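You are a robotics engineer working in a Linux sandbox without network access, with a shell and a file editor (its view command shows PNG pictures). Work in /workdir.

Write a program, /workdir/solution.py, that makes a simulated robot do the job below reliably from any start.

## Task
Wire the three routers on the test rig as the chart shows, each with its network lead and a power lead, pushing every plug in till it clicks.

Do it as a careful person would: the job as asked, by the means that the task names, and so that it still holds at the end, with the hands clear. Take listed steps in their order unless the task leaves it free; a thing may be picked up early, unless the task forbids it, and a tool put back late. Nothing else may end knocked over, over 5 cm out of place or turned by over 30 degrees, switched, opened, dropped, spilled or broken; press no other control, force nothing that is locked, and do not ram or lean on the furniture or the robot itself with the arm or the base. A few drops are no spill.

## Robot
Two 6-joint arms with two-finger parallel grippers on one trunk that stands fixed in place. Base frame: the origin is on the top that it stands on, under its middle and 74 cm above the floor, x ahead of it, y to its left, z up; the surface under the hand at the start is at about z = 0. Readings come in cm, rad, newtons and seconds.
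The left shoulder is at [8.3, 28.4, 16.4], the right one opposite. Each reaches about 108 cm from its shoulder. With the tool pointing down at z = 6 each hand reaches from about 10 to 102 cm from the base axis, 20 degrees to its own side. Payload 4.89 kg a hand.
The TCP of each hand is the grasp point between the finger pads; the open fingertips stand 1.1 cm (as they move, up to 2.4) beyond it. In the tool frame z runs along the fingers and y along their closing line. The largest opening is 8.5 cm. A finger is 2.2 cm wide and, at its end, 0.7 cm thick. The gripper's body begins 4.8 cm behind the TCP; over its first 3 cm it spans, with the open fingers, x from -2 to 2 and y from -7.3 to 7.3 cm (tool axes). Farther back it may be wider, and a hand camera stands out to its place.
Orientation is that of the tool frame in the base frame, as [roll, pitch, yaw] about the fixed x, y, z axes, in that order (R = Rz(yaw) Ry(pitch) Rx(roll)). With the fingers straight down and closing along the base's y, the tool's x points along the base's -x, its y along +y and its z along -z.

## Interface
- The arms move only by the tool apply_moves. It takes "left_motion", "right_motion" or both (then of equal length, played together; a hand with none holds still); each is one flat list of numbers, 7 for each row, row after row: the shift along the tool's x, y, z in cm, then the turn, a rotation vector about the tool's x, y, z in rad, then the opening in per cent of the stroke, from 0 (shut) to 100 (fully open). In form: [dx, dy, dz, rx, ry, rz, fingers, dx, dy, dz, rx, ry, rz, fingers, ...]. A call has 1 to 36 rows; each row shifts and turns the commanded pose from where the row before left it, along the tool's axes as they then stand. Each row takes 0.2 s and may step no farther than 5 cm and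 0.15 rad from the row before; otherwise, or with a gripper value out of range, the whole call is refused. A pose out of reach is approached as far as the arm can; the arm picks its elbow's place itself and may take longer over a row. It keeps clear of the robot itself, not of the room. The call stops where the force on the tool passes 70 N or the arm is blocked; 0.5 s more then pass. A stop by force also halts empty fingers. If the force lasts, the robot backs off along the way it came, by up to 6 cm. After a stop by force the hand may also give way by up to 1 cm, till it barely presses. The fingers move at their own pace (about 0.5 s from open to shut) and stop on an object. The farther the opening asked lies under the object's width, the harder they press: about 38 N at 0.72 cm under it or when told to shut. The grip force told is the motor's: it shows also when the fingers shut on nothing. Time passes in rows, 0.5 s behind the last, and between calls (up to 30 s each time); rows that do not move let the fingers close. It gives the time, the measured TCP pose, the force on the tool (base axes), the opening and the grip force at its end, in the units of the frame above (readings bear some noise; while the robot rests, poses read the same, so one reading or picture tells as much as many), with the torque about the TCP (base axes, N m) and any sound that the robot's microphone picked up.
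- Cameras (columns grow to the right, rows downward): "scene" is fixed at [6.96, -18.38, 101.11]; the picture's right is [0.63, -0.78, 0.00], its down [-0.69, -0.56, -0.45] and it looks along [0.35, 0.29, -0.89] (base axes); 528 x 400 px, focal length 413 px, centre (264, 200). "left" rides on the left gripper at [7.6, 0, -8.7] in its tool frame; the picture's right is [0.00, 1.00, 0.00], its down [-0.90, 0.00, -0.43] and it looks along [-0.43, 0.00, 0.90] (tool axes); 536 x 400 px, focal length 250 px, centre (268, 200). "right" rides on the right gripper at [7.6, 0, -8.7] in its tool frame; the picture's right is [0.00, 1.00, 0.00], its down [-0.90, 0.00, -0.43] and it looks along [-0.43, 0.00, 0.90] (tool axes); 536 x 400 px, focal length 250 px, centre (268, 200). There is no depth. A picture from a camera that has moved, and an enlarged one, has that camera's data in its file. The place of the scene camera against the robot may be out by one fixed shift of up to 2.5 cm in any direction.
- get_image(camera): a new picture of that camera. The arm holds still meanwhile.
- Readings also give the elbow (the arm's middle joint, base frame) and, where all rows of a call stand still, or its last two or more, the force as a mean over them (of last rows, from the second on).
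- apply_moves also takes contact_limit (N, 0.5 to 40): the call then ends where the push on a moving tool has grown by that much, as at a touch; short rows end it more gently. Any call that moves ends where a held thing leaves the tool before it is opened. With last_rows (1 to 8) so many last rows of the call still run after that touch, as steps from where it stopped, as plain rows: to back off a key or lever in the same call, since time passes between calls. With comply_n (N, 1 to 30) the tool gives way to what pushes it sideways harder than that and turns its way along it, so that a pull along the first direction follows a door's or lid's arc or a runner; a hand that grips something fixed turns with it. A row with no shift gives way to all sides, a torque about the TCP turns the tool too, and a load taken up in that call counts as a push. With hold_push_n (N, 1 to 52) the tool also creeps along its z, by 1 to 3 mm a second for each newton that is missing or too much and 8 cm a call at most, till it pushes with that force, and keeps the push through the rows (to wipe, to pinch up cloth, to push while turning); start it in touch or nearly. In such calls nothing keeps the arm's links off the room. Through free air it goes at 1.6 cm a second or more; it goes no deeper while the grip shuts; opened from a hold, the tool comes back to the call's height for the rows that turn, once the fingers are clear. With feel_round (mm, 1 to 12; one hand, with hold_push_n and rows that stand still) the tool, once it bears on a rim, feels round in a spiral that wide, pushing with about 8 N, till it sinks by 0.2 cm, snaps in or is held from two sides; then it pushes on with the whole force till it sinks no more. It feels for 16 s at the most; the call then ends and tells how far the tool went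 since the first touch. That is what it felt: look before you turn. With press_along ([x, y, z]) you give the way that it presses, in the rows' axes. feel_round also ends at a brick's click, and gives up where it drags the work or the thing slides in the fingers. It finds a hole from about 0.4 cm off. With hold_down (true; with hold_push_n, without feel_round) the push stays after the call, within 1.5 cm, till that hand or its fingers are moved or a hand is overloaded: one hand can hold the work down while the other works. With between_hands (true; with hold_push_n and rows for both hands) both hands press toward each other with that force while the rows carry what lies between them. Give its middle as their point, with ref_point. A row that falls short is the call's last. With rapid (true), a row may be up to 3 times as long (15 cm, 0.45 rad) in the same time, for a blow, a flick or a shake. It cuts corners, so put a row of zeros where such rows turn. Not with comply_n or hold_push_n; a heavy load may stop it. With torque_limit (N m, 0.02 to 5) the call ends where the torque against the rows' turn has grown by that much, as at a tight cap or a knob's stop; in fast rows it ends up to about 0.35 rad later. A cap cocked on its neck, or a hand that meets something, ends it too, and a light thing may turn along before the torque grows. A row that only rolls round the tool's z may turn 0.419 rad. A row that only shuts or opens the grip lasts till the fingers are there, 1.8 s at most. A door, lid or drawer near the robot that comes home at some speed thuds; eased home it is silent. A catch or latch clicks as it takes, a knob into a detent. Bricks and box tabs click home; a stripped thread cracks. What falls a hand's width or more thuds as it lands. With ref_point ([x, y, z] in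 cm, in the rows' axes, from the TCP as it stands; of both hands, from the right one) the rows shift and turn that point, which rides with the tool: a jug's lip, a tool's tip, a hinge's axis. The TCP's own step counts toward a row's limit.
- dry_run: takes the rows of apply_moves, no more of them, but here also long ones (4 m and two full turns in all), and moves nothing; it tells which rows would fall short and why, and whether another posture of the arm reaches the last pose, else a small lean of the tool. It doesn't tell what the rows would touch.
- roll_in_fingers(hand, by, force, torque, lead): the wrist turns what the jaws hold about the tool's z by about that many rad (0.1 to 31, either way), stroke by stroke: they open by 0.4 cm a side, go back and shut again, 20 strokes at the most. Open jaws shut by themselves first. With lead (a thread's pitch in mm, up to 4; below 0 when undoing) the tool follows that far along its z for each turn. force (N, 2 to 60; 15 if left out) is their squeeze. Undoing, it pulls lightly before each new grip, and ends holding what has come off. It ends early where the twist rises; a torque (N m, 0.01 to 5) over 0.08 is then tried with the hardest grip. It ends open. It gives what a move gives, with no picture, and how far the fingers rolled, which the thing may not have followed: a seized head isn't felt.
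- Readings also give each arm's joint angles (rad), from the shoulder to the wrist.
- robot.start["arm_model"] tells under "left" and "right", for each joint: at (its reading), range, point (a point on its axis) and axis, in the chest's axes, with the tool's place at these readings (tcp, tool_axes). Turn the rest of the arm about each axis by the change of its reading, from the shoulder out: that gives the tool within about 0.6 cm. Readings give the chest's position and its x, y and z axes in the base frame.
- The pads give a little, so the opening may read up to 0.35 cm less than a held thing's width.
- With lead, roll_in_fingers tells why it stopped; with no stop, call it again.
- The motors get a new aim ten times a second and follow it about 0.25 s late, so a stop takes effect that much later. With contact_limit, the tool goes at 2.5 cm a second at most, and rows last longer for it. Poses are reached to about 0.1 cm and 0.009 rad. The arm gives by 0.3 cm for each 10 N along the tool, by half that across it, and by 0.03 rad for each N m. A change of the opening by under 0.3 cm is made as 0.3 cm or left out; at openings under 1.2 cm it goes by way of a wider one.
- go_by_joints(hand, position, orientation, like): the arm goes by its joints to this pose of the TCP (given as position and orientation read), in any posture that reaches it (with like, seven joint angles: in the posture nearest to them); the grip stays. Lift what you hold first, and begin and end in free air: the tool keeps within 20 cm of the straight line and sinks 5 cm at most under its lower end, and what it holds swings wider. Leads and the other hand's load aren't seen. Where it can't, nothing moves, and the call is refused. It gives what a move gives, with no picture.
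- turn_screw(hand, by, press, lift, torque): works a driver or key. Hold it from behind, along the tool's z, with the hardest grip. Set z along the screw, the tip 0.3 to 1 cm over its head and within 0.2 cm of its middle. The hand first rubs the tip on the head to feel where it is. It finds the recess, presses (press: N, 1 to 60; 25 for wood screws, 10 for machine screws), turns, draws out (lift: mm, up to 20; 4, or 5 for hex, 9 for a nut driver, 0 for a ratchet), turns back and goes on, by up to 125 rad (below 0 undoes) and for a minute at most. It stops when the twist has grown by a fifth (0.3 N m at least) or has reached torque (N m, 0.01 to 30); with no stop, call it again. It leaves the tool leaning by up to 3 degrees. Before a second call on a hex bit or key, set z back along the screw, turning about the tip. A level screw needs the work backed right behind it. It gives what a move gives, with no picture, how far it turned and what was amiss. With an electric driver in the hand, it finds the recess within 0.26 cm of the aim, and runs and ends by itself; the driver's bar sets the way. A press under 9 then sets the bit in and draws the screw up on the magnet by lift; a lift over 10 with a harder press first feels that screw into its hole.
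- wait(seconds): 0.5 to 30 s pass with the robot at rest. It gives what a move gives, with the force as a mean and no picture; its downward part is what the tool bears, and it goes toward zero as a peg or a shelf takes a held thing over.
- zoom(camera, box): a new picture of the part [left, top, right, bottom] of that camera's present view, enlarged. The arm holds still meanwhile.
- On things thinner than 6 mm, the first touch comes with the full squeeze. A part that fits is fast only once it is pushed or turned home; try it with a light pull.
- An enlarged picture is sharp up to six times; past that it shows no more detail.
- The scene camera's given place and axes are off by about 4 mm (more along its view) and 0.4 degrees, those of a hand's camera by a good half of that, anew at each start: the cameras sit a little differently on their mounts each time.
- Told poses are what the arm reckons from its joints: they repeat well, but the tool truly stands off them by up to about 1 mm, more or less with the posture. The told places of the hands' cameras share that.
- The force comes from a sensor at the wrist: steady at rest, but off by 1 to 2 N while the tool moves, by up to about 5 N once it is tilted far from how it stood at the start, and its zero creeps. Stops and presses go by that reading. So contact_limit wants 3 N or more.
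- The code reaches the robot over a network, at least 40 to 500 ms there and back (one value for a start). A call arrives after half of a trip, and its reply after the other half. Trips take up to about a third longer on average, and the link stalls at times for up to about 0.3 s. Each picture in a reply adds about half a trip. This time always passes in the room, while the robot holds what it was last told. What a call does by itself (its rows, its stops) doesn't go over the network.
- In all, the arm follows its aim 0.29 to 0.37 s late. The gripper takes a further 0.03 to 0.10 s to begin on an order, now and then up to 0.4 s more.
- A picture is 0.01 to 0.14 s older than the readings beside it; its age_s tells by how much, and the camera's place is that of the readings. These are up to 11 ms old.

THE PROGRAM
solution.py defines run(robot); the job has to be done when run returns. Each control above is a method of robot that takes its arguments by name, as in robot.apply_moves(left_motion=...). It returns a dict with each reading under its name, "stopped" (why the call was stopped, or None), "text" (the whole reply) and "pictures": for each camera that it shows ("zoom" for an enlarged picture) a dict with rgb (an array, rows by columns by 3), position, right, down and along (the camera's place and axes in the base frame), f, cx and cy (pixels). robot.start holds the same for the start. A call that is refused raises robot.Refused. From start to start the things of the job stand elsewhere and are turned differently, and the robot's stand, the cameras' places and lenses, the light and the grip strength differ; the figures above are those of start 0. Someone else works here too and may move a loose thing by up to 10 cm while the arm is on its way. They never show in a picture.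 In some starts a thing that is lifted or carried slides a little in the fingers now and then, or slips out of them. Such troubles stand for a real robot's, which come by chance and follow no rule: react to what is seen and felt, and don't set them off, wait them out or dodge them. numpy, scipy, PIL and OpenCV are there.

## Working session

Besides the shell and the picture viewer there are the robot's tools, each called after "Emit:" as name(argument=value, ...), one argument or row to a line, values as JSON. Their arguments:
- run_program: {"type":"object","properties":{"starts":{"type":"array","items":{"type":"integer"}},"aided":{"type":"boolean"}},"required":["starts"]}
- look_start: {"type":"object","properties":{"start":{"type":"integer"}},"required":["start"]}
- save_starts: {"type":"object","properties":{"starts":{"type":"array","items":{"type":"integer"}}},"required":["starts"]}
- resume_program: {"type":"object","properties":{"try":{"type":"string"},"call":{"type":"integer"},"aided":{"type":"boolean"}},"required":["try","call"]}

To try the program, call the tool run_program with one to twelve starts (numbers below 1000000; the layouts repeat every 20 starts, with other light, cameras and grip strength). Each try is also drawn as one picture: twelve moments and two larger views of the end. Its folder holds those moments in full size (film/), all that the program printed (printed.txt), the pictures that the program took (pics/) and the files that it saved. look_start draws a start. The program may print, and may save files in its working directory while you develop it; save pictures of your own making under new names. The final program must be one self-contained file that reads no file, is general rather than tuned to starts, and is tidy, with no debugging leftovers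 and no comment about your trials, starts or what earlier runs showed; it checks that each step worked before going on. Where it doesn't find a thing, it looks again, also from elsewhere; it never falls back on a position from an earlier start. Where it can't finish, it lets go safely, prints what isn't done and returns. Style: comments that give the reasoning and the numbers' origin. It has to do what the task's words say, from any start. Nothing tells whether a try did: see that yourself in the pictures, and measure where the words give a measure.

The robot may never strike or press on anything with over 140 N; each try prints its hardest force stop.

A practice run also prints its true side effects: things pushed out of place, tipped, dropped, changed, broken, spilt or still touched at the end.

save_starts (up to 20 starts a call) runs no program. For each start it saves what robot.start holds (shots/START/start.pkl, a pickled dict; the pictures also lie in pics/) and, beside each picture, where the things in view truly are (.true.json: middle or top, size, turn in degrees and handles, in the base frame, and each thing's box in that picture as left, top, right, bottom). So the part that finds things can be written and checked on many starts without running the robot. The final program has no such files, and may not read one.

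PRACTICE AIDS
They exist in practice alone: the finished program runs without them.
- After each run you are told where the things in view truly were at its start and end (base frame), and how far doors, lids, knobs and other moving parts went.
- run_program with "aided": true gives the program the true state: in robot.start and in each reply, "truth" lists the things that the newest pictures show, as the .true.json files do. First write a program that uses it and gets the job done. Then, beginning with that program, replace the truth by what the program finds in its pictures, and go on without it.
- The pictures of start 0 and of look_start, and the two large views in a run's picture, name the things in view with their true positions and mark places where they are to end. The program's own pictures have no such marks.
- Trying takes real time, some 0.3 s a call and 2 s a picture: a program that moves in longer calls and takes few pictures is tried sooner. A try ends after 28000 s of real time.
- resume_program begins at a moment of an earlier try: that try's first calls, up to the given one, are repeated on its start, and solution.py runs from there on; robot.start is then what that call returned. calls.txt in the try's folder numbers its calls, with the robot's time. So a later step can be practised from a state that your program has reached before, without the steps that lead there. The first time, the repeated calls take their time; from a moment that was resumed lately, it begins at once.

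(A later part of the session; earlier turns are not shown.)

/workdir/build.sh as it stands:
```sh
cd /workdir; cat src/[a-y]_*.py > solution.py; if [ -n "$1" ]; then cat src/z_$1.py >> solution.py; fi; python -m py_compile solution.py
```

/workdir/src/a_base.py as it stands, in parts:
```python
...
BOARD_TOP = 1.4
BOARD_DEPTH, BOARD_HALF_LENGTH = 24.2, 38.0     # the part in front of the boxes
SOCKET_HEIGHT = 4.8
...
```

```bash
        log("close", end.socket, hand.side, lean, plug.at, plug.yaw, "->", closer.at, closer.yaw, closer.pitch, "score", score, reversed_score, share)
        return closer if score > reversed_score - 0.3 and share > 0.6 else None

    def grip(self, hand, end, plug, lean):
        """Come down on a plug and shut the fingers. Returns its pose in the hand, or None."""
        grip = grip_on(plug, lean)
        end.stirred = end.other.stirred = True
        if hand.move(grip.shifted(2.0 * UP), contact_limit=TOUCH):
            if hand.move(grip.shifted(0.5 * UP), shift=0.4, contact_limit=TOUCH):
                hand.move(grip, shift=0.25, contact_limit=TOUCH)
        log("down", hand.pose.at - grip.at, hand.force, hand.stopped)
        if distance(hand.pose.at, grip.at) < 0.3:
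            hand.open_to(0.0)
            log("grip", hand.width, hand.force)
            if self.holds(hand, end):
                held = hand.pose.inverse() * plug
                return Pose(held.at * [1, 0, 1], 0.0, held.pitch)
        self.let_go(hand, max(hand.width, end.kind.width) + 0.6)
        return None

    def pick(self, hand, end, plug, lean):
        """Look closely, then grip. Returns the plug's pose in the hand, or None."""
        hand.opening = end.kind.width + 1.1
        closer = self.look_closely(hand, end, plug, lean)
        if closer is None:
            end.balks += 1
            return None
        end.seen = closer
        held = self.grip(hand, end, closer, lean)
        # With something in the fingers' way, another look would not help.
        end.balks = 0 if held else end.balks + 2
        return held

    @staticmethod
    def let_go(hand, opening):
        hand.open_to(min(opening, STROKE))
        hand.move(hand.pose.raised(TRAVEL_HEIGHT - 4), contact_limit=SNAG)

    @staticmethod
    def holds(hand, end):
        return abs(hand.width - end.kind.width) < 0.17

    def carry(self, hand, end, held, goal):
        """Take the held plug to a pose. If its cord catches, put it back and return False."""
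        start = hand.pose
        if hand.move(*self.way(start, goal), contact_limit=SNAG):
            return True
        log("CARRY ended", hand.stopped, hand.width, hand.force, self.rig.local(hand.pose.at), hand.pose.yaw)
        if self.holds(hand, end) and distance(hand.pose.at[:2], goal.at[:2]) > 1.0:
            end.balks += 1
            hand.move(start.raised(hand.pose.at[2]), contact_limit=SNAG)
        self.set_down(hand, end, held)
        return False

    def lay_down(self, hand, end, held, wanted=None, insistence=0.05):
        """Set the held plug on a free part of the board: as wanted, or else before its socket."""
        wanted = wanted or self.rig * Pose(np.array([-10.0, SOCKETS[end.socket], LYING_HEIGHT]))
        spots = grid(self.rig.world([-22.5, -36.0, LYING_HEIGHT]), *self.rig.axes.T[:2],
                     (29, 145), 0.5).reshape(-1, 3)
        points = np.repeat(spots, 3, axis=0)
        yaws = np.tile(np.linspace(wanted.yaw, hand.pose.yaw, 3), len(spots))
        wrists = points + WRIST * np.sin(held.pitch) * heading(yaws)
        costs = (self.spot_costs(end, points, yaws, self.plan.crowding())
                 + insistence * (distance(points, wanted.at) + 5 * np.abs(yaws - wanted.yaw))
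                 + self.shortfall(hand, wrists) + 100 * ~self.within_cord(end, points, end.cord - 2.0))
        for _ in range(10):
            best = costs.argmin()
            goal = (Pose(points[best], yaws[best]) * held.inverse()).shifted(1.0 * UP)
            if hand.reaches(*self.way(hand.pose, goal)):
                log("lay down at", self.rig.local(points[best]), yaws[best], costs.min())
                if not self.carry(hand, end, held, goal):
                    return
                break
            costs[(distance(points, points[best]) < 4) & (yaws == yaws[best])] += 10
        self.set_down(hand, end, held)

    def set_down(self, hand, end, held):
        """Lower the plug where it is, till it touches, and only then let go."""
        if self.holds(hand, end):
            plug = hand.pose * held
            drop = plug.at[2] - lying_height(self.rig, plug.at) + 0.1
            hand.move(hand.pose.shifted(-drop * UP), shift=0.3, contact_limit=TOUCH)
        end.seen = hand.pose * held
        self.let_go(hand, end.kind.width + 1.0)

    # ------------------------------------------------------------ making room beforehand
    def pull_needed(self, end):
        """How far a plug must be drawn after its lead till a slightly leaning hand reaches it."""
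        pulls = np.arange(0.0, 25.0, 0.5)
        along = unit(end.other.seen.at - end.seen.at)
        lack = np.min([self.shortfall(hand, end.seen.at + np.outer(pulls + wrist, along))
                       for hand in self.hands for wrist in (0.0, 6.0)], axis=0)
        return pulls[lack.argmin()]

    def hauls(self, first):
        """A plug too near an arm's base is drawn out by the other plug, while that is loose."""
        if first.other.plugged or not (first.found and first.other.found):
            return
        # Plugging the first end in may draw the second along by itself; the bend takes 3 cm.
        drawn = distance(self.anchor(first), first.other.seen.at) - first.cord - RELIEF_END + 3.0
        length = first.cord + 2 * RELIEF_END
        for stuck, pull in ((first, self.pull_needed(first)),
                            (first.other, self.pull_needed(first.other) - max(drawn, 0.0))):
            handle = stuck.other
            at = stuck.seen.at + (length + pull) * unit(handle.seen.at - stuck.seen.at)
            at = self.rig.world(np.clip(self.rig.local(at), [-22.5, -36.0, LYING_HEIGHT],
                                        [-8.5, 36.0, LYING_HEIGHT]))
            if pull > 3.5 and distance(at, stuck.seen.at) > length + 2.5:
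                yield handle, Pose(at, bearing(at - stuck.seen.at)), 1.2

    def clearances(self, first):
        """A plug that would hook this lead's loop from below is moved out beyond it first."""
        if first.other.plugged:
            return
        depth = first.loop_depth()
        closed = max(self.ends.index(first), self.ends.index(first.other))
        for end in self.ends[closed + 1:]:
            if end.plugged or not end.found:
                continue
            x, y, _ = self.rig.local(end.seen.at)
            crosses = any((SOCKETS[leg.socket] - y) * (SOCKETS[leg.socket] - SOCKETS[end.socket]) < 0
                          for leg in (first, first.other))
            if crosses and x > 1.0 - depth:
                yield from self.hauls(end)
                at = np.array([-depth - 3.0, SOCKETS[end.socket], LYING_HEIGHT])
                yield end, self.rig * Pose(at, 0.6 * wrapped(end.seen.yaw - self.rig.yaw)), 0.4

    def make_room(self, first):
        """Move one plug for the sake of what is to come; False if there is no need or no way."""
        for end, wanted, insistence in itertools.chain(self.clearances(first), self.hauls(first)):
            if end.shifts >= 4:
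                continue
            choice = self.choose(end, LEANS[:5], lambda grip, held: self.way(grip, wanted * held.inverse()))
            log("make room", end.socket, self.rig.local(wanted.at), wanted.yaw, bool(choice))
            if choice:
                end.shifts += 1
                hand, plug, lean = choice
                held = self.pick(hand, end, plug, lean)
                if held:
                    self.lay_down(hand, end, held, wanted, insistence)
                return True
        return False

    # ------------------------------------------------------------ towing a plug by its cord
    def cord_of(self, end):
        """Points along the cord, from this end on, and how plainly each shows."""
        if end.found:
            return self.plan.trace(end.colour, end.seen, end.cord - 3.0)
        other = end.other
        if not (other.plugged or other.found):
            return np.zeros((0, 3)), np.zeros(0)
        start = seated_pose(self.rig, other.socket) if other.plugged else other.seen
        path, shown = self.plan.trace(end.colour, start, end.cord - 1.0)
        return path[::-1], shown[::-1]

    def tows(self, end):
        """Ways to tow a plug to a better place, the best first: hand, pinch and where to pull to."""
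        path, shown = self.cord_of(end)
        if len(path) == 0:
            return []
        crowding = self.plan.crowding(spared=path[:1] + np.vstack(
            [np.outer([6, 3], path[0] - path[1]), path - path[0]]))
        plug = path[0] + RELIEF_END * unit(path[0] - path[2])
        turns, pulls = (a.ravel() for a in np.meshgrid(np.arange(-1.2, 1.3, 0.3), np.arange(5, 22, 2)))
        finger_room = np.array([(x, y * side, 0) for x in np.linspace(-2.4, 2.4, 9)
                                for y in (0.7, 1.0, 1.3, 1.6) for side in (-1, 1)])
        ways = []
        for i in range(3, len(path) - 10, 2):
            pinch = Pose(path[i], bearing(path[i - 2] - path[i + 2]))
            if (shown[i - 2:i + 3].mean() < 0.4 or self.rig.local(pinch.at)[0] > -5.0
                    or beyond_board(self.rig, pinch.at) > -0.5):
                continue
            yaws = pinch.yaw + turns
            goals = pinch.at - pulls[:, None] * heading(yaws)
            # The plug trails after the fingers as on a string.
            trail = unit(plug - goals)
            spots = goals + distance(plug, pinch.at) * trail
            costs = (self.spot_costs(end, spots, bearing(trail), crowding)
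                     + 0.03 * pulls + 0.4 * np.abs(turns) + 0.02 * i
                     + 20 * self.plan.clutter(pinch.world(finger_room)[None]).mean()
                     + 2 * (shown[:i] < 0.15).mean() * end.found
                     + 3 * sum(distance(pinch.at, at) < 2.5 for at in self.poor_pinches)
                     + 100 * ((self.rig.local(goals)[:, 0] > -6.0) | (beyond_board(self.rig, goals) > 0))
                     + 100 * ~self.within_cord(end, goals, end.cord - 0.7 * i - 2.0))
            for hand in self.hands:
                total = costs + self.shortfall(hand, pinch.at) + self.shortfall(hand, goals)
                k = total.argmin()
                ways.append((total[k], hand, pinch, Pose(goals[k], yaws[k])))
        return [way[1:] for way in sorted(ways, key=lambda way: way[0]) if way[0] < 50]

    def tow(self, end):
        """Draw a plug out by its cord: it lies too near an arm's base, or under another cord."""
        for hand, pinch, goal in self.tows(end)[:8]:
            half_turns = np.pi * np.round(pinch.yaw / np.pi)    # a cord is the same either way round
            down = Pose(np.r_[pinch.at[:2], BOARD_TOP + FINGER_TIP], pinch.yaw - half_turns)
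            there = Pose(np.r_[goal.at[:2], down.at[2]], goal.yaw - half_turns)
            lifted = [pose.shifted(1.6 * UP) for pose in (down, there)]    # over lying plugs
            if self.take(hand).reaches(down.raised(TRAVEL_HEIGHT), down, *lifted):
                break
        else:
            end.balks = 0       # the plug itself is tried again
            return
        log("TOW", end.socket, hand.side, self.rig.local(down.at), down.yaw, "->", self.rig.local(there.at), there.yaw)
        hand.opening = 1.9
        if hand.travel(down.raised(11.5)) and hand.move(down.shifted(0.7 * UP), contact_limit=TOUCH):
            hand.move(down.shifted(0.05 * UP), shift=0.15, contact_limit=TOUCH)
            hand.open_to(0.0)
        log("  pinch", hand.pose.at - down.at, hand.width, hand.force)
        if 0.1 < hand.width < 0.45:     # one cord, squeezed, and no more
            end.stirred = end.other.stirred = True
            start = hand.pose
            hand.move(*lifted, there.shifted(0.6 * UP), contact_limit=SNAG)
            log("  towed", hand.pose.at - there.at, hand.width, hand.force, hand.stopped)
            if end.seen is not None:
                end.seen = end.seen.shifted(0.8 * (hand.pose.at - start.at) * [1, 1, 0])
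            end.balks = 0
        else:
            self.poor_pinches.append(pinch.at)
        self.let_go(hand, max(hand.width, 0.6) + 1.0)

    # ------------------------------------------------------------ plugging in
    def measure_held(self, hand, end, held, tip_ahead):
        near = hand.pose * held
        silhouette = Silhouette(hand.look(near.at, 3.0), self.rig, end.colour, near, dimmest=0.8)
        return held_pose(silhouette, held, tip_ahead)

    @staticmethod
    def can_go_home(held):
        """Held like this, would the plug be home before the fingers meet the box?"""
        seated = Pose(np.array([-BODY_HALF_LENGTH, 0.0, 0.0])) * held.inverse()
        edge = seated.world([[FINGER_HALF_WIDTH, 0, z - FINGER_TIP] for z in (0.0, 3.6)])
        return edge[:, 0].max() < -0.05 and seated.pitch < 0.5

    def find_socket(self, hand, name):
        """Correct the rig's place by this socket, seen just beyond the held plug."""
        view = hand.look(socket_at(self.rig, name), 3.5)
        for reach in (0.4, 0.8):
            pixel = socket_pixel(view, self.rig, name, reach)
            if pixel is not None:
                ray = view.axes @ np.r_[(pixel - view.centre) / view.f, 1.0]
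                socket = view.at + ray * (SOCKET_HEIGHT - view.at[2]) / ray[2]
                log("socket", socket - socket_at(self.rig, name))
                self.rig = self.rig.shifted(socket - socket_at(self.rig, name))
                return True
        log("SOCKET not seen")
        return False

    def depth(self, hand, end, held):
        """How far the held plug's tip is beyond the front of the box."""
        return self.rig.local((hand.pose * held).world([end.kind.tip, 0, 0]))[0]

    def nudge(self, hand, forward):
        return hand.play(hand.rows([hand.pose.shifted(forward * self.rig.axes[:, 0])]))

    def push_home(self, hand, end, held):
        """Raise the push in small steps till the plug clicks.

        A plug that is 2 degrees out of line wedges, so one that resists is rocked up and down
        about its nose rather than pushed harder.
        """
        nose = held * Pose(np.array([end.kind.tip - 0.4, 0.0, 0.0]))
        tilts = [0.04, -0.08, 0.12, -0.16, 0.08]
        start = self.depth(hand, end, held)
        for _ in range(30):
            push, depth = -hand.force @ self.rig.axes[:, 0], self.depth(hand, end, held)
            if (hand.snapped or not self.holds(hand, end) or depth > start + 1.4
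                    or (push > 13 and depth < ENTERED) or (push > HARDEST and not tilts)):
                break
            if push > CLICK and tilts:
                rocked = hand.pose * nose * Pose(np.zeros(3), 0.0, tilts.pop(0)) * nose.inverse()
                hand.play(hand.rows([rocked], turn=0.02))
            else:
                self.nudge(hand, 0.25 if push < 8 else 0.1)
            log("  push", self.depth(hand, end, held), hand.force, hand.pose.pitch, hand.snapped)
        # Ease off: the arm gives 0.03 cm for each newton, and would spring forward if let go.
        self.nudge(hand, 0.03 * (hand.force @ self.rig.axes[:, 0]))
        return hand.snapped

    def release(self, hand, end):
        """Let go of a plug in its socket; the switch leaves less room between its plugs."""
        self.let_go(hand, end.kind.width + (0.4 if "switch" in end.socket else 0.7))

    def insert(self, hand, end, gripped):
        """Carry the held plug to its socket and plug it in; failing that, lay it down again."""
        held, tip_ahead = gripped, None
        if not self.carry(hand, end, held, self.before_socket(end, held, CHECK_GAP)):
            return
        for attempt in range(3):
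            if not self.holds(hand, end):
                break
            held = self.measure_held(hand, end, gripped, tip_ahead)
            if not (self.can_go_home(held)
                    and hand.move(self.before_socket(end, held, 2.0), contact_limit=SNAG)):
                log("BADLY held or stopped", hand.stopped)
                break
            # A socket that does not show has been moved, unless a new survey has borne it out.
            if not self.find_socket(hand, end.socket) and end.tries < 3:
                break
            for gap in (1.1, 0.5):
                hand.move(self.before_socket(end, held, gap), contact_limit=TOUCH)
            hand.snapped = False
            hand.move(self.before_socket(end, held, BODY_HALF_LENGTH - end.kind.tip), shift=0.1,
                      contact_limit=11.0)
            touched = self.depth(hand, end, held)
            log("entry", touched, hand.force, self.rig.local((hand.pose * held).world([end.kind.tip, 0, 0])) - [0, SOCKETS[end.socket], SOCKET_HEIGHT], hand.width)
            if attempt > 0 and touched < ENTERED and self.holds(hand, end):
                hand.play(hand.still(3), hold_push_n=12, feel_round=6, press_along=[-1, 0, 0])
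                log("FELT", self.depth(hand, end, held), hand.force, hand.snapped, hand.stopped)
            if self.push_home(hand, end, held):
                log("PLUGGED", end.socket, self.depth(hand, end, held), hand.force)
                self.release(hand, end)
                end.plugged = True
                return
            log("NO CLICK")
            if touched < -0.05:     # the tip met the box early, so it stands out farther than it looked
                tip_ahead = gripped.local(held.world([end.kind.tip, 0, 0]))[0] - touched + 0.15
            hand.move(self.before_socket(end, held, 0.5), shift=0.3)
            hand.move(self.before_socket(end, held, CHECK_GAP), contact_limit=SNAG)
        if self.holds(hand, end):
            self.lay_down(hand, end, held)
        else:
            self.set_down(hand, end, held)

    def inspect(self, end):
        """See that a plug is still home, as a later lead may have tugged at it."""
        seated = seated_pose(self.rig, end.socket)
        hand = self.take(self.left if seated.at[1] > 0 else self.right)
        hand.opening = STROKE
        hand.travel(self.rig * Pose(np.array([-4.0, SOCKETS[end.socket], 14.0]), 0.0, -0.2))
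        view = hand.look(seated.at, 3.0)
        silhouette = Silhouette(view, self.rig, end.colour, seated, dimmest=0.8)
        plug = max((seated.shifted(-out * self.rig.axes[:, 0]) for out in np.arange(-0.3, 1.3, 0.05)),
                   key=silhouette.score)
        log("inspect", end.socket, seated.local(plug.at)[0], silhouette.score(plug), silhouette.score(seated), silhouette.share(plug))
        if silhouette.share(plug) < 0.5:
            end.plugged = socket_pixel(view, self.rig, end.socket, 0.4) is None
        elif seated.local(plug.at)[0] < -0.3:     # the last 0.4 cm is the click
            hand.opening = end.kind.width + 0.5
            hand.travel(grip_on(plug, 0.0).raised(12.0))
            held = self.grip(hand, end, plug, 0.0)
            if held:
                hand.snapped = False
                self.push_home(hand, end, held)
                self.release(hand, end)

    # ------------------------------------------------------------ one step after another
    def advance(self, end):
        """Look the board over and do the next thing that brings this end nearer its socket."""
        self.survey(end.tries if end.balks else 0)
        log("survey", end.socket, end.tries, end.balks, {e.socket: (*self.rig.local(e.seen.at)[:2].round(1).tolist(), round(np.degrees(e.seen.yaw))) if e.found else None for e in self.ends if not e.plugged})
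        if self.make_room(end):
            return
        end.tries += 1
        if not end.found and not end.balks:
            end.balks = 1
            return

        def to_socket(grip, held):
            return [*self.way(grip, self.before_socket(end, held, CHECK_GAP)),
                    self.before_socket(end, held, -2.0)]

        # A grip that does not get to the socket serves to lay the plug where a better one does.
        for leans, route, deliver in ((LEANS[:4], to_socket, self.insert),
                                      (LEANS, lambda grip, held: [], self.lay_down)):
            choice = end.found and end.balks < 2 and self.choose(end, leans, route)
            if choice:
                hand, plug, lean = choice
                held = self.pick(hand, end, plug, lean)
                if held:
                    deliver(hand, end, held)
                return
        self.tow(end)

    def waiting(self):
        return [end for end in self.ends if not end.plugged and end.tries < MOST_TRIES]

    def wire(self):
        while self.waiting():
            while self.waiting():
                self.advance(min(self.waiting(), key=lambda end: end.tries // PATIENCE))
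            self.survey()
            for end in sorted(self.ends, key=lambda end: SOCKETS[end.socket]):
                if end.plugged:
                    self.inspect(end)

    def withdraw(self):
        """Set down whatever is still held, and take both hands clear."""
        for hand in (self.active, self.other(self.active)):
            if hand.opening == 0:
                low = BOARD_TOP + FINGER_TIP + PLUG_HEIGHT - GRIP_DEPTH
                hand.move(hand.pose.shifted((low - hand.pose.at[2]) * UP), shift=0.3, contact_limit=TOUCH)
                self.let_go(hand, hand.width + 0.7)
            hand.park()


def log(*things):
    def short(t):
        if isinstance(t, (float, np.floating)):
            return f"{t:.2f}"
        if isinstance(t, np.ndarray) or (isinstance(t, list) and t and isinstance(t[0], float)):
            return "[" + " ".join(f"{v:.2f}" for v in t) + "]"
        return str(t)
    print(*map(short, things))


def run(robot):
    job = Job(robot)
    try:
        job.get_ready()
        job.wire()
    except (Unfinished, robot.Refused) as trouble:
        print("Stopped early:", trouble)
    job.withdraw()
    loose = [end.socket for end in job.ends if not end.plugged]
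    print("Not plugged in: " + ", ".join(loose) if loose else "All twelve plugs are home.")
EOF
sh build.sh && python - <<'EOF'
import sys; sys.path.insert(0,'/workdir')
sys.argv=['x','019_start1','x','0','1']
exec(open('/workdir/t5.py').read().split("if __name__")[0])
import time
for k in (0,3,8,13,16):
    t=time.time()
    plan=S.Plan([v for _,v in pairs[k]],rig,[])
    b=plan.board(); print(k,b.at,b.yaw,time.time()-t)
for d in ([10,0,0],[-10,0,0],[0,10,0],[-7,-7,0.1],[5,-8,-0.15]):
    r2=rig*S.Pose(np.array([d[0],d[1],0.]),d[2])
    plan=S.Plan([v for _,v in pairs[8]],r2,[])
    b=rig.inverse()*r2*plan.board(); print(d,b.at,b.yaw)
st=pickle.load(open('/workdir/shots/0/start.pkl','rb')); print([k for k in st])
print(open('/workdir/shots/0/pics/000_scene.true.json').read()[:200])
for t in json.load(open('/workdir/shots/0/pics/000_scene.true.json')) if isinstance(json.load(open('/workdir/shots/0/pics/000_scene.true.json')),list) else json.load(open('/workdir/shots/0/pics/000_scene.true.json')).values(): print(str(t)[:200])
EOF
```

```text
0 [0.28 0.19 0.  ] 0.0 0.33237528800964355
3 [0.28 0.19 0.  ] 0.0 0.2932772636413574
8 [0.28 0.19 0.  ] 0.0 0.28404784202575684
13 [0.28 0.19 0.  ] 0.0 0.29136133193969727
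16 [0.28 0.19 0.  ] 0.0 0.28377509117126465
[10, 0, 0] [0.25 0.19 0.  ] 0.0
[-10, 0, 0] [0.22 0.19 0.  ] 0.0
[0, 10, 0] [0.28 0.16 0.  ] 0.0
[-7, -7, 0.1] [0.28 0.23 0.  ] 0.0
[5, -8, -0.15] [0.27 0.21 0.  ] 0.0
['stopped', 'text', 'clock', 'left_position', 'left_orientation', 'left_contact_force', 'left_wrist_torque', 'left_gripper_width', 'left_grip_force', 'left_joint angles', 'left_elbow', 'right_position', 'right_orientation', 'right_contact_force', 'right_wrist_torque', 'right_gripper_width', 'right_grip_force', 'right_joint angles', 'right_elbow', 'chest position', 'chest axes', 'pictures', 'arm_model']
{"time_s": 0.0, "things": [{"name": "yellow network lead", "centre": [38.4, 18.8, 1.7], "corners": [[38.4, 33.8, 2.0], [38.4, 3.7, 2.0], [38.4, 3.7, 2.0], [38.4, 33.8, 2.0]], "top_z": 2.0, "box": [192
0.0
[{'name': 'yellow network lead', 'centre': [38.4, 18.8, 1.7], 'corners': [[38.4, 33.8, 2.0], [38.4, 3.7, 2.0], [38.4, 3.7, 2.0], [38.4, 33.8, 2.0]], 'top_z': 2.0, 'box': [192, 177, 274, 242]}, {'name'
```

```bash
cd /workdir && sed -i 's/BOARD_DEPTH, BOARD_HALF_LENGTH = 24.2, 38.0 /BOARD_DEPTH, BOARD_HALF_LENGTH = 24.0, 38.0 /' src/a_base.py && sh build.sh && python -m pyflakes solution.py; nproc
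```

```text
2
python3.13: No module named pyflakes
```

Emit:
run_program(
  starts=[1,13,0,6],
)

```text
start 1: the program ran to its end; ended at 1578 s after 742 calls; force stops 0; side effects: none; picture: runs/023_start1/film.png
truly, at the start (base frame, cm): yellow network lead middle [33.5, 9.9, 1.7]; yellow network plug middle [33.8, 27.2, 2.0], turned -1.0 degrees; yellow network plug middle [33.1, -7.3, 2.0], turned 179.0 degrees; green network lead middle [29.9, -10.0, 1.7]; green network plug middle [30.3, 8.7, 2.0], turned -1.0 degrees; green network plug middle [29.5, -28.8, 2.0], turned 179.0 degrees; red network lead middle [26.9, -3.0, 1.7]; red network plug middle [27.4, 26.8, 2.0], turned -1.0 degrees; red network plug middle [26.2, -32.7, 2.0], turned 179.0 degrees; black power lead middle [23.7, 2.1, 1.6]; black power plug middle [24.3, 28.2, 2.0], turned -1.0 degrees; black power plug middle [23.2, -24.0, 2.0], turned 179.0 degrees; black power lead middle [20.3, -7.8, 1.6]; black power plug middle [20.9, 18.2, 2.0], turned -1.0 degrees; black power plug middle [19.8, -33.9, 2.0], turned 179.0 degrees; black power lead middle [17.5, -0.8, 1.6]
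truly, at the end (base frame, cm): yellow network lead middle [30.1, 21.7, 3.2]; yellow network plug middle [39.2, 26.7, 4.8], turned -94.0 degrees; yellow network plug middle [39.0, 15.5, 4.8], turned -91.0 degrees; green network lead middle [29.5, 4.7, 3.1]; green network plug middle [38.9, 12.7, 4.8], turned -93.0 degrees; green network plug middle [38.6, -4.4, 4.8], turned -91.0 degrees; red network lead middle [27.7, -11.7, 2.9]; red network plug middle [38.9, 9.8, 4.8], turned -89.0 degrees; red network plug middle [38.0, -33.3, 4.8], turned -94.0 degrees; black power lead middle [28.9, 3.5, 3.1]; black power plug middle [39.0, 22.1, 4.8], turned -90.0 degrees; black power plug middle [38.2, -15.5, 4.8], turned -92.0 degrees; black power lead middle [26.8, -6.8, 3.3]; black power plug middle [38.3, -8.9, 4.8], turned -91.0 degrees; black power plug middle [16.8, -20.7, 2.0], turned -63.0 degrees; black power lead middle [7.5, 10.3, 0.7]
 'cream 12V': (-20.3, -4.0, -30), 'supply C': (-21.6, 29.9, 30), 'black 12V': (-17.4, 36.0, 60)}
make room supply B [-20.05 -21.64 2.00] -1.64 True
UNWIND right [27.65 -17.64 15.35] 3.64 0.10 None
board [0.09 0.09 0.00] 0.00
survey black 12V 0 0 {'supply B': (-19.7, -13.3, -105), 'cream 12V': (-20.3, -4.0, -30), 'supply C': (-21.5, 30.0, 30), 'black 12V': (-17.4, 36.0, 60)}
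make room supply B [-20.05 -21.64 2.00] -1.64 True
UNWIND right [27.72 -17.68 15.36] 3.64 0.10 None
board [0.09 0.09 0.00] 0.00
survey black 12V 0 0 {'supply B': (-19.7, -13.3, -105), 'cream 12V': (-20.3, -4.0, -30), 'supply C': (-21.6, 29.9, 30), 'black 12V': (-17.4, 36.2, 60)}
make room supply B [-20.05 -21.48 2.00] -1.64 True
UNWIND right [27.66 -17.67 15.45] 3.65 0.10 None
board [0.09 0.09 0.00] 0.00
survey black 12V 0 0 {'supply B': (-19.7, -13.3, -105), 'cream 12V': (-20.4, -3.9, -30), 'supply C': (-21.6, 29.9, 30), 'black 12V': (-17.4, 36.0, 60)}
make room supply B [-20.05 -21.64 2.00] -1.64 True
UNWIND right [27.64 -17.55 15.42] 3.64 0.10 None
board [0.09 0.09 0.00] 0.00
survey black 12V 0 0 {'supply B': (-19.7, -13.3, -105), 'cream 12V': (-20.3, -4.0, -30), 'supply C': (-21.5, 30.0, 30), 'black 12V': (-17.4, 36.2, 60)}
TOW black 12V left [-21.61 21.46 3.80] -1.40 -> [-19.14 8.70 3.80] -1.40
  pinch [-0.03 -0.00 0.06] 0.24 [0.90 1.00 1.10]
  towed [-0.09 -0.01 0.55] 0.24 [0.70 1.30 -0.10] None
board [0.00 -0.19 0.00] 0.50
survey black 12V 1 0 {'supply B': (-21.6, -18.7, -125), 'cream 12V': (-20.4, -3.9, -30), 'supply C': (-21.9, 29.7, 30), 'black 12V': (-20.1, 24.6, 85)}
close black 12V left 0.00 [20.17 21.93 2.00] 1.48 -> [20.09 22.06 1.99] 1.48 0.00 score 13.07 9.45 0.90
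down [0.02 -0.04 -0.10] [1.10 0.80 0.00] None
grip 1.20 [1.10 0.70 0.40]
   raw held [0.03 -0.02 -0.02 0.03]
socket [-0.01 -0.10 -0.00]
entry 0.52 [-0.80 0.90 -0.50] [0.52 0.01 -0.04] 1.20
  push 0.52 [-5.30 -1.50 -0.20] -0.01 False
  push 0.58 [-13.00 -0.80 2.00] -0.02 False
  push 0.59 [-13.80 -0.90 2.20] -0.02 False
  push 0.94 [-7.10 -1.90 0.10] -0.01 True
PLUGGED black 12V 0.95 [-2.40 -0.70 -0.40]
board [0.09 0.09 0.00] 0.00
inspect cream WAN 0.10 2.81 2.47 0.88
inspect supply A 0.25 3.34 2.70 0.89
inspect black 12V 0.00 3.69 3.69 0.88
inspect black WAN 0.10 4.40 4.17 0.92
inspect switch 3 0.00 3.69 3.69 0.93
inspect switch 2 -0.05 4.03 3.91 0.94
inspect switch 1 -0.10 5.93 5.60 0.97
inspect white 12V 0.15 4.60 4.45 0.93
inspect white WAN -0.05 3.89 3.86 0.91
Not plugged in: supply B, cream 12V, supply C

start 13: the program ran to its end; ended at 2107 s after 979 calls; force stops 0; side effects: none; picture: runs/023_start13/film.png
truly, at the start (base frame, cm): yellow network lead middle [33.0, 0.1, 1.7]; yellow network plug middle [32.9, 17.4, 2.0], turned 1.0 degrees; yellow network plug middle [33.2, -17.1, 2.0], turned -179.0 degrees; green network lead middle [30.0, -19.9, 1.7]; green network plug middle [29.8, -1.1, 2.0], turned 1.0 degrees; green network plug middle [30.2, -38.6, 2.0], turned -179.0 degrees; red network lead middle [26.8, -12.9, 1.7]; red network plug middle [26.5, 16.8, 2.0], turned 1.0 degrees; red network plug middle [27.0, -42.7, 2.0], turned -179.0 degrees; black power lead middle [23.4, -7.9, 1.6]; black power plug middle [23.3, 18.1, 2.0], turned 1.0 degrees; black power plug middle [23.7, -34.0, 2.0], turned -179.0 degrees; black power lead middle [20.3, -18.0, 1.6]; black power plug middle [20.1, 8.1, 2.0], turned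 1.0 degrees; black power plug middle [20.6, -44.1, 2.0], turned -179.0 degrees; black power lead middle [17.3, -11.0, 1.6]
truly, at the end (base frame, cm): yellow network lead middle [29.7, 12.9, 3.6]; yellow network plug middle [38.2, 17.1, 4.8], turned -92.0 degrees; yellow network plug middle [38.4, 5.8, 4.8], turned -88.0 degrees; green network lead middle [29.2, -5.5, 3.1]; green network plug middle [38.4, 3.1, 4.8], turned -91.0 degrees; green network plug middle [38.6, -14.0, 4.8], turned -90.0 degrees; red network lead middle [29.2, -19.9, 2.7]; red network plug middle [38.4, 0.2, 4.8], turned -88.0 degrees; red network plug middle [38.8, -42.9, 4.8], turned -92.0 degrees; black power lead middle [28.7, -6.1, 3.1]; black power plug middle [37.8, 12.4, 4.9], turned -89.0 degrees; black power plug middle [38.5, -25.1, 4.8], turned -90.0 degrees; black power lead middle [25.1, -13.3, 2.7]; black power plug middle [38.5, -18.5, 4.8], turned -90.0 degrees; black power plug middle [31.4, -24.3, 2.1], turned -154.0 degrees; black power lead middle [35.7, -17.4, 5.6]
as asked; the commanded pose now lies on the row's line, as far along as the tool got
board [0.00 0.09 0.00] 0.50
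survey black 12V 4 0 {'supply B': (-20.6, -7.6, -130), 'cream 12V': (-8.5, 4.0, -145), 'black 12V': (-23.0, 44.0, 170)}
make room supply B [-20.22 -15.14 2.00] -1.52 True
UNWIND right [13.45 -14.47 16.28] 4.05 0.19 None
board [0.00 0.09 0.00] 0.50
survey black 12V 4 0 {'supply B': (-8.5, 4.0, -145), 'cream 12V': (-20.4, -7.5, -130), 'black 12V': (-22.7, 43.8, 170)}
make room supply B [-8.50 -10.47 2.00] -1.31 True
close supply B left 0.00 [31.21 -8.83 2.00] -2.53 -> [31.30 -8.83 2.15] -2.44 -0.14 score 11.03 7.81 0.87
down [0.08 -0.05 0.07] [0.50 0.70 -0.40] None
grip 1.19 [0.50 0.60 1.60]
lay down at [-8.50 -10.50 2.00] -1.31 1.42
board [0.00 0.09 0.00] 0.50
survey black 12V 4 0 {'supply B': (-8.5, -10.5, -80), 'cream 12V': (-20.4, -7.5, -130), 'black 12V': (-17.4, 40.5, 95)}
close black 12V left 0.20 [21.95 27.65 0.60] 1.66 -> [22.01 27.24 0.95] 1.67 -0.26 score 9.14 6.96 0.83
down [0.00 -0.02 2.76] [0.90 0.50 0.20] None
board [0.00 0.28 0.00] 0.25
survey black 12V 5 2 {'supply B': (-8.6, -10.3, -80), 'cream 12V': (-20.4, -7.5, -130), 'black 12V': (-17.4, 40.5, 95)}
TOW black 12V left [-16.79 35.07 3.80] -1.48 -> [-16.39 30.08 3.80] -1.48
  pinch [0.01 -0.03 0.09] 0.19 [0.30 -0.30 0.30]
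  towed [-0.03 -0.01 0.58] 0.19 [0.80 0.40 -0.30] None
board [0.00 0.00 0.00] 0.50
survey black 12V 6 0 {'supply B': (-8.8, -10.8, -85), 'cream 12V': (-20.4, -7.5, -130), 'black 12V': (-16.7, 35.4, 95)}
close black 12V left 0.00 [22.75 22.52 2.00] 1.66 -> [22.70 22.56 2.01] 1.66 0.00 score 11.32 8.02 0.79
down [0.00 0.03 0.06] [0.90 0.00 0.30] None
grip 1.19 [0.90 -0.20 0.30]
   raw held [0.09 0.05 0.02 0.02]
SOCKET not seen
entry 0.48 [-9.60 1.00 2.00] [0.48 0.03 -0.03] 1.19
  push 0.53 [-11.90 0.60 2.00] -0.00 False
  push 0.55 [-12.40 0.80 2.20] -0.00 False
  push 0.63 [-15.00 3.20 2.80] -0.01 False
  push 0.64 [-15.30 0.60 2.30] -0.01 False
  push 1.02 [-8.10 1.70 1.60] -0.00 True
PLUGGED black 12V 1.02 [-1.80 -0.60 0.00]
board [0.00 0.19 0.00] 0.75
inspect cream WAN 0.10 2.73 2.25 0.88
inspect supply C 0.30 1.47 0.48 0.79
inspect supply A 0.25 3.52 2.59 0.84
inspect black 12V 0.05 3.22 3.08 0.80
inspect black WAN 0.05 4.46 4.37 0.94
inspect switch 3 -0.10 4.50 4.39 0.96
inspect switch 2 0.00 5.07 5.07 0.97
inspect switch 1 0.00 5.16 5.16 0.95
inspect white 12V -0.30 4.80 4.06 0.86
inspect white WAN -0.05 4.67 4.53 0.91
Not plugged in: supply B, cream 12V

start 0: the program ran to its end; ended at 1245 s after 657 calls; force stops 0; side effects: none; picture: runs/023_start0/film.png
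truly, at the start (base frame, cm): yellow network lead middle [38.4, 18.8, 1.7]; yellow network plug middle [38.4, 36.0, 2.0], turned 0.0 degrees; yellow network plug middle [38.4, 1.5, 2.0], turned -180.0 degrees; green network lead middle [35.2, -1.3, 1.7]; green network plug middle [35.2, 17.5, 2.0], turned 0.0 degrees; green network plug middle [35.2, -20.0, 2.0], turned -180.0 degrees; red network lead middle [32.0, 5.7, 1.7]; red network plug middle [32.0, 35.5, 2.0], turned 0.0 degrees; red network plug middle [32.0, -24.0, 2.0], turned -180.0 degrees; black power lead middle [28.7, 10.8, 1.6]; black power plug middle [28.8, 36.8, 2.0], turned 0.0 degrees; black power plug middle [28.8, -15.3, 2.0], turned 180.0 degrees; black power lead middle [25.5, 0.7, 1.6]; black power plug middle [25.6, 26.8, 2.0], turned 0.0 degrees; black power plug middle [25.6, -25.3, 2.0], turned 180.0 degrees; black power lead middle [22.6, 7.8, 1.6]
truly, at the end (base frame, cm): yellow network lead middle [34.8, 30.5, 3.2]; yellow network plug middle [43.8, 35.6, 4.8], turned -93.0 degrees; yellow network plug middle [43.8, 24.4, 4.8], turned -90.0 degrees; green network lead middle [34.7, 13.1, 3.1]; green network plug middle [43.8, 21.7, 4.8], turned -91.0 degrees; green network plug middle [43.9, 4.6, 4.8], turned -90.0 degrees; red network lead middle [33.3, -2.9, 2.9]; red network plug middle [43.9, 18.8, 4.8], turned -89.0 degrees; red network plug middle [43.9, -24.4, 4.8], turned -91.0 degrees; black power lead middle [33.9, 12.3, 2.9]; black power plug middle [43.6, 31.0, 4.8], turned -89.0 degrees; black power plug middle [43.6, -6.5, 4.8], turned -91.0 degrees; black power lead middle [32.7, 1.0, 2.8]; black power plug middle [43.7, 0.1, 4.8], turned -90.0 degrees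; black power plug middle [27.3, -18.0, 2.0], turned 178.0 degrees; black power lead middle [24.1, -9.3, 1.7]
0.02 0.64] 0.29 [-0.80 0.40 0.60] None
board [0.00 0.09 0.00] 0.25
survey supply C 1 0 {'supply B': (-21.9, -21.4, -110), 'cream 12V': (-18.0, -16.9, -110), 'supply C': (-18.2, 28.5, 40), 'black 12V': (-23.1, 29.6, 75)}
TOW supply C left [-21.52 3.06 3.80] -1.17 -> [-17.98 -5.21 3.80] -1.17
  pinch [-0.01 -0.06 0.07] 0.23 [-0.80 -0.10 1.60]
  towed [0.01 0.01 0.52] 0.20 [-0.30 0.10 0.80] None
board [0.00 0.09 0.00] 0.25
survey supply C 2 0 {'supply B': (-16.7, -19.4, -105), 'cream 12V': (-25.8, -27.7, -125), 'supply C': (-23.9, 20.9, 100), 'black 12V': (-18.3, 28.1, 60)}
close supply C left 0.10 [21.15 26.68 2.00] 1.75 -> [21.05 27.08 2.00] 1.73 0.00 score 8.88 6.29 0.73
down [-0.00 0.01 0.02] [-0.80 0.00 1.10] None
grip 1.20 [-0.50 0.30 3.20]
   raw held [0.10 0.01 -0.01 0.07]
socket [0.04 0.09 -0.00]
entry 0.56 [-2.10 -0.20 0.40] [0.56 -0.01 -0.11] 1.20
  push 0.57 [-7.00 -0.70 1.70] 0.09 False
  push 0.58 [-14.10 0.90 3.20] 0.08 False
  push 0.60 [-14.80 0.70 3.20] 0.08 False
  push 0.93 [-8.70 1.10 1.30] 0.08 True
PLUGGED supply C 0.95 [-1.60 0.00 -0.10]
board [-0.09 0.19 0.00] 0.50
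survey black 12V 0 0 {'supply B': (-16.8, -20.9, -100), 'cream 12V': (-25.5, -29.7, -65), 'black 12V': (-18.8, 27.8, 55)}
TOW black 12V left [-21.42 12.11 3.80] -1.09 -> [-17.28 4.13 3.80] -1.09
  pinch [-0.02 -0.01 0.06] 0.29 [-0.60 -0.60 1.50]
  towed [0.07 0.01 0.57] 0.16 [-0.80 -0.10 0.40] None
board [-0.09 0.09 0.00] 0.25
survey black 12V 1 0 {'supply B': (-17.3, -23.5, -85), 'cream 12V': (-25.5, -29.7, -65), 'black 12V': (-20.7, 21.0, 95)}
close black 12V left 0.10 [24.34 26.91 2.00] 1.66 -> [24.40 26.84 1.88] 1.63 0.00 score 12.30 8.63 0.89
down [-0.02 -0.01 0.09] [-1.20 -0.10 0.70] None
grip 1.20 [-0.90 0.00 1.10]
   raw held [0.04 0.02 -0.01 0.07]
socket [0.03 -0.00 0.00]
entry 0.49 [-1.30 -0.40 0.70] [0.49 -0.01 -0.10] 1.20
  push 0.48 [-7.70 -1.30 2.30] 0.07 False
  push 0.54 [-14.60 0.10 3.30] 0.07 False
  push 0.56 [-16.30 0.20 3.20] 0.07 False
  push 0.92 [-9.10 1.50 1.60] 0.07 True
PLUGGED black 12V 0.96 [-1.90 -0.40 0.10]
board [-0.09 0.09 0.00] 0.25
inspect cream WAN 0.00 6.15 6.15 0.99
inspect supply C 0.10 4.62 4.27 0.93
inspect supply A 0.10 4.90 4.49 0.93
inspect black 12V 0.15 4.54 4.51 0.92
inspect black WAN 0.00 5.63 5.63 0.96
inspect switch 3 -0.05 5.31 5.19 0.98
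inspect switch 2 -0.10 3.97 3.79 0.94
inspect switch 1 -0.10 5.84 5.46 0.98
inspect white 12V 0.05 4.80 4.65 0.94
inspect white WAN -0.10 3.45 3.23 0.90
Not plugged in: supply B, cream 12V

start 6: the program ran to its end; ended at 2048 s after 991 calls; force stops 0; side effects: none; picture: runs/023_start6/film.png
truly, at the start (base frame, cm): yellow network lead middle [38.4, -1.2, 1.7]; yellow network plug middle [38.4, 16.0, 2.0], turned 0.0 degrees; yellow network plug middle [38.4, -18.5, 2.0], turned -180.0 degrees; green network lead middle [35.2, -21.2, 1.7]; green network plug middle [35.2, -2.5, 2.0], turned 0.0 degrees; green network plug middle [35.2, -40.0, 2.0], turned -180.0 degrees; red network lead middle [32.0, -14.2, 1.7]; red network plug middle [32.0, 15.5, 2.0], turned 0.0 degrees; red network plug middle [32.0, -44.0, 2.0], turned -180.0 degrees; black power lead middle [28.8, -9.2, 1.6]; black power plug middle [28.8, 16.8, 2.0], turned 0.0 degrees; black power plug middle [28.8, -35.3, 2.0], turned -180.0 degrees; black power lead middle [25.6, -19.2, 1.6]; black power plug middle [25.6, 6.8, 2.0], turned 0.0 degrees; black power plug middle [25.6, -45.3, 2.0], turned -180.0 degrees; black power lead middle [22.6, -12.2, 1.6]
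truly, at the end (base frame, cm): yellow network lead middle [34.8, 10.3, 3.3]; yellow network plug middle [43.8, 15.6, 4.8], turned -93.0 degrees; yellow network plug middle [43.7, 4.4, 4.8], turned -87.0 degrees; green network lead middle [33.9, -8.8, 3.2]; green network plug middle [43.4, -2.5, 2.4], turned -82.0 degrees; green network plug middle [43.8, -15.4, 4.8], turned -90.0 degrees; red network lead middle [33.2, -22.5, 2.6]; red network plug middle [43.9, -1.1, 4.8], turned -89.0 degrees; red network plug middle [43.8, -44.3, 4.8], turned -93.0 degrees; black power lead middle [34.3, -7.3, 3.1]; black power plug middle [43.6, 11.0, 4.8], turned -89.0 degrees; black power plug middle [43.7, -26.5, 4.8], turned -91.0 degrees; black power lead middle [32.6, -9.5, 2.8]; black power plug middle [43.7, -19.9, 4.8], turned -90.0 degrees; black power plug middle [25.1, -17.8, 2.0], turned -52.0 degrees; black power lead middle [30.7, -42.4, 2.8]
[-10.80 -1.80 -3.30] [0.59 -0.02 -0.10] 1.20
  push 0.65 [-13.60 -1.40 -2.30] -0.02 False
  push 0.68 [-15.10 -1.60 -2.00] -0.02 False
  push 1.00 [-8.60 -1.80 -3.40] -0.02 True
PLUGGED supply C 1.00 [-1.80 -2.60 -6.70]
board [-0.19 -0.19 0.00] 0.00
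survey black 12V 0 4 {'switch 2': (-2.5, 11.2, 5), 'supply B': (-18.6, -4.3, -110), 'black 12V': (-17.6, 41.6, 70)}
TOW black 12V left [-19.19 35.28 3.80] 1.37 -> [-20.18 30.38 3.80] 1.37
  pinch [0.03 0.01 0.04] 0.28 [0.60 -0.30 0.30]
  towed [-0.08 -0.02 0.63] 0.28 [0.40 0.40 1.10] None
board [-0.19 -0.19 0.00] 0.00
survey black 12V 1 0 {'switch 2': (-2.3, 11.2, 5), 'supply B': (-18.6, -4.3, -110), 'black 12V': (-19.4, 36.6, 70)}
close black 12V left 0.00 [25.71 22.53 2.00] 1.22 -> [25.73 23.32 2.00] 1.25 0.00 score 8.78 5.02 0.59
board [-0.09 0.09 0.00] 0.00
survey black 12V 2 1 {'switch 2': (-2.0, 11.3, 5), 'supply B': (-18.5, -4.0, -110), 'black 12V': (-19.4, 36.4, 70)}
close black 12V left 0.00 [25.72 22.36 2.00] 1.22 -> [25.74 23.28 2.08] 1.25 0.00 score 8.54 5.01 0.56
board [-0.19 -0.19 0.00] 0.00
survey black 12V 3 2 {'switch 2': (-2.0, 11.2, 5), 'supply B': (-18.6, -4.3, -110), 'black 12V': (-19.4, 36.5, 70)}
TOW black 12V left [-20.56 32.23 3.80] 1.48 -> [-20.99 27.25 3.80] 1.48
  pinch [0.03 -0.04 0.02] 0.25 [0.40 -0.20 0.70]
  towed [-0.03 0.03 0.59] 0.25 [0.60 -0.40 0.80] None
board [-0.19 -0.19 0.00] 0.00
survey black 12V 4 0 {'switch 2': (-2.5, 11.2, 5), 'supply B': (-18.6, -4.3, -110), 'black 12V': (-22.1, 34.2, 105)}
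close black 12V left 0.00 [23.02 20.14 2.00] 1.83 -> [23.01 20.18 2.09] 1.79 0.00 score 11.82 8.43 0.79
down [0.06 -0.07 0.00] [-0.10 -0.90 0.50] None
grip 1.20 [0.00 -0.90 0.50]
   raw held [0.00 0.02 -0.08 0.02]
socket [-0.04 -0.08 -0.00]
entry 0.51 [-1.00 -0.50 0.00] [0.51 0.03 -0.04] 1.20
  push 0.50 [-7.00 1.00 1.80] -0.02 False
  push 0.54 [-13.40 -0.10 2.60] -0.03 False
  push 0.56 [-14.50 0.00 2.20] -0.03 False
  push 0.61 [-15.90 1.20 2.70] -0.03 False
  push 0.99 [-10.00 0.20 1.00] -0.02 True
PLUGGED black 12V 1.00 [-1.00 -0.50 -0.10]
board [-0.09 -0.09 0.00] 0.25
inspect cream 12V 0.25 2.61 2.27 0.77
inspect cream WAN 0.05 2.49 2.49 0.87
inspect supply C 0.25 2.39 1.97 0.80
inspect supply A 0.20 1.98 1.47 0.77
inspect black 12V 0.30 2.07 1.64 0.77
inspect black WAN 0.05 3.67 3.62 0.91
inspect switch 3 -0.05 4.55 4.47 0.96
inspect switch 1 -0.15 4.20 3.71 0.92
inspect white 12V 0.05 4.51 4.37 0.90
inspect white WAN -0.15 4.01 3.83 0.90
Not plugged in: switch 2, supply B
```

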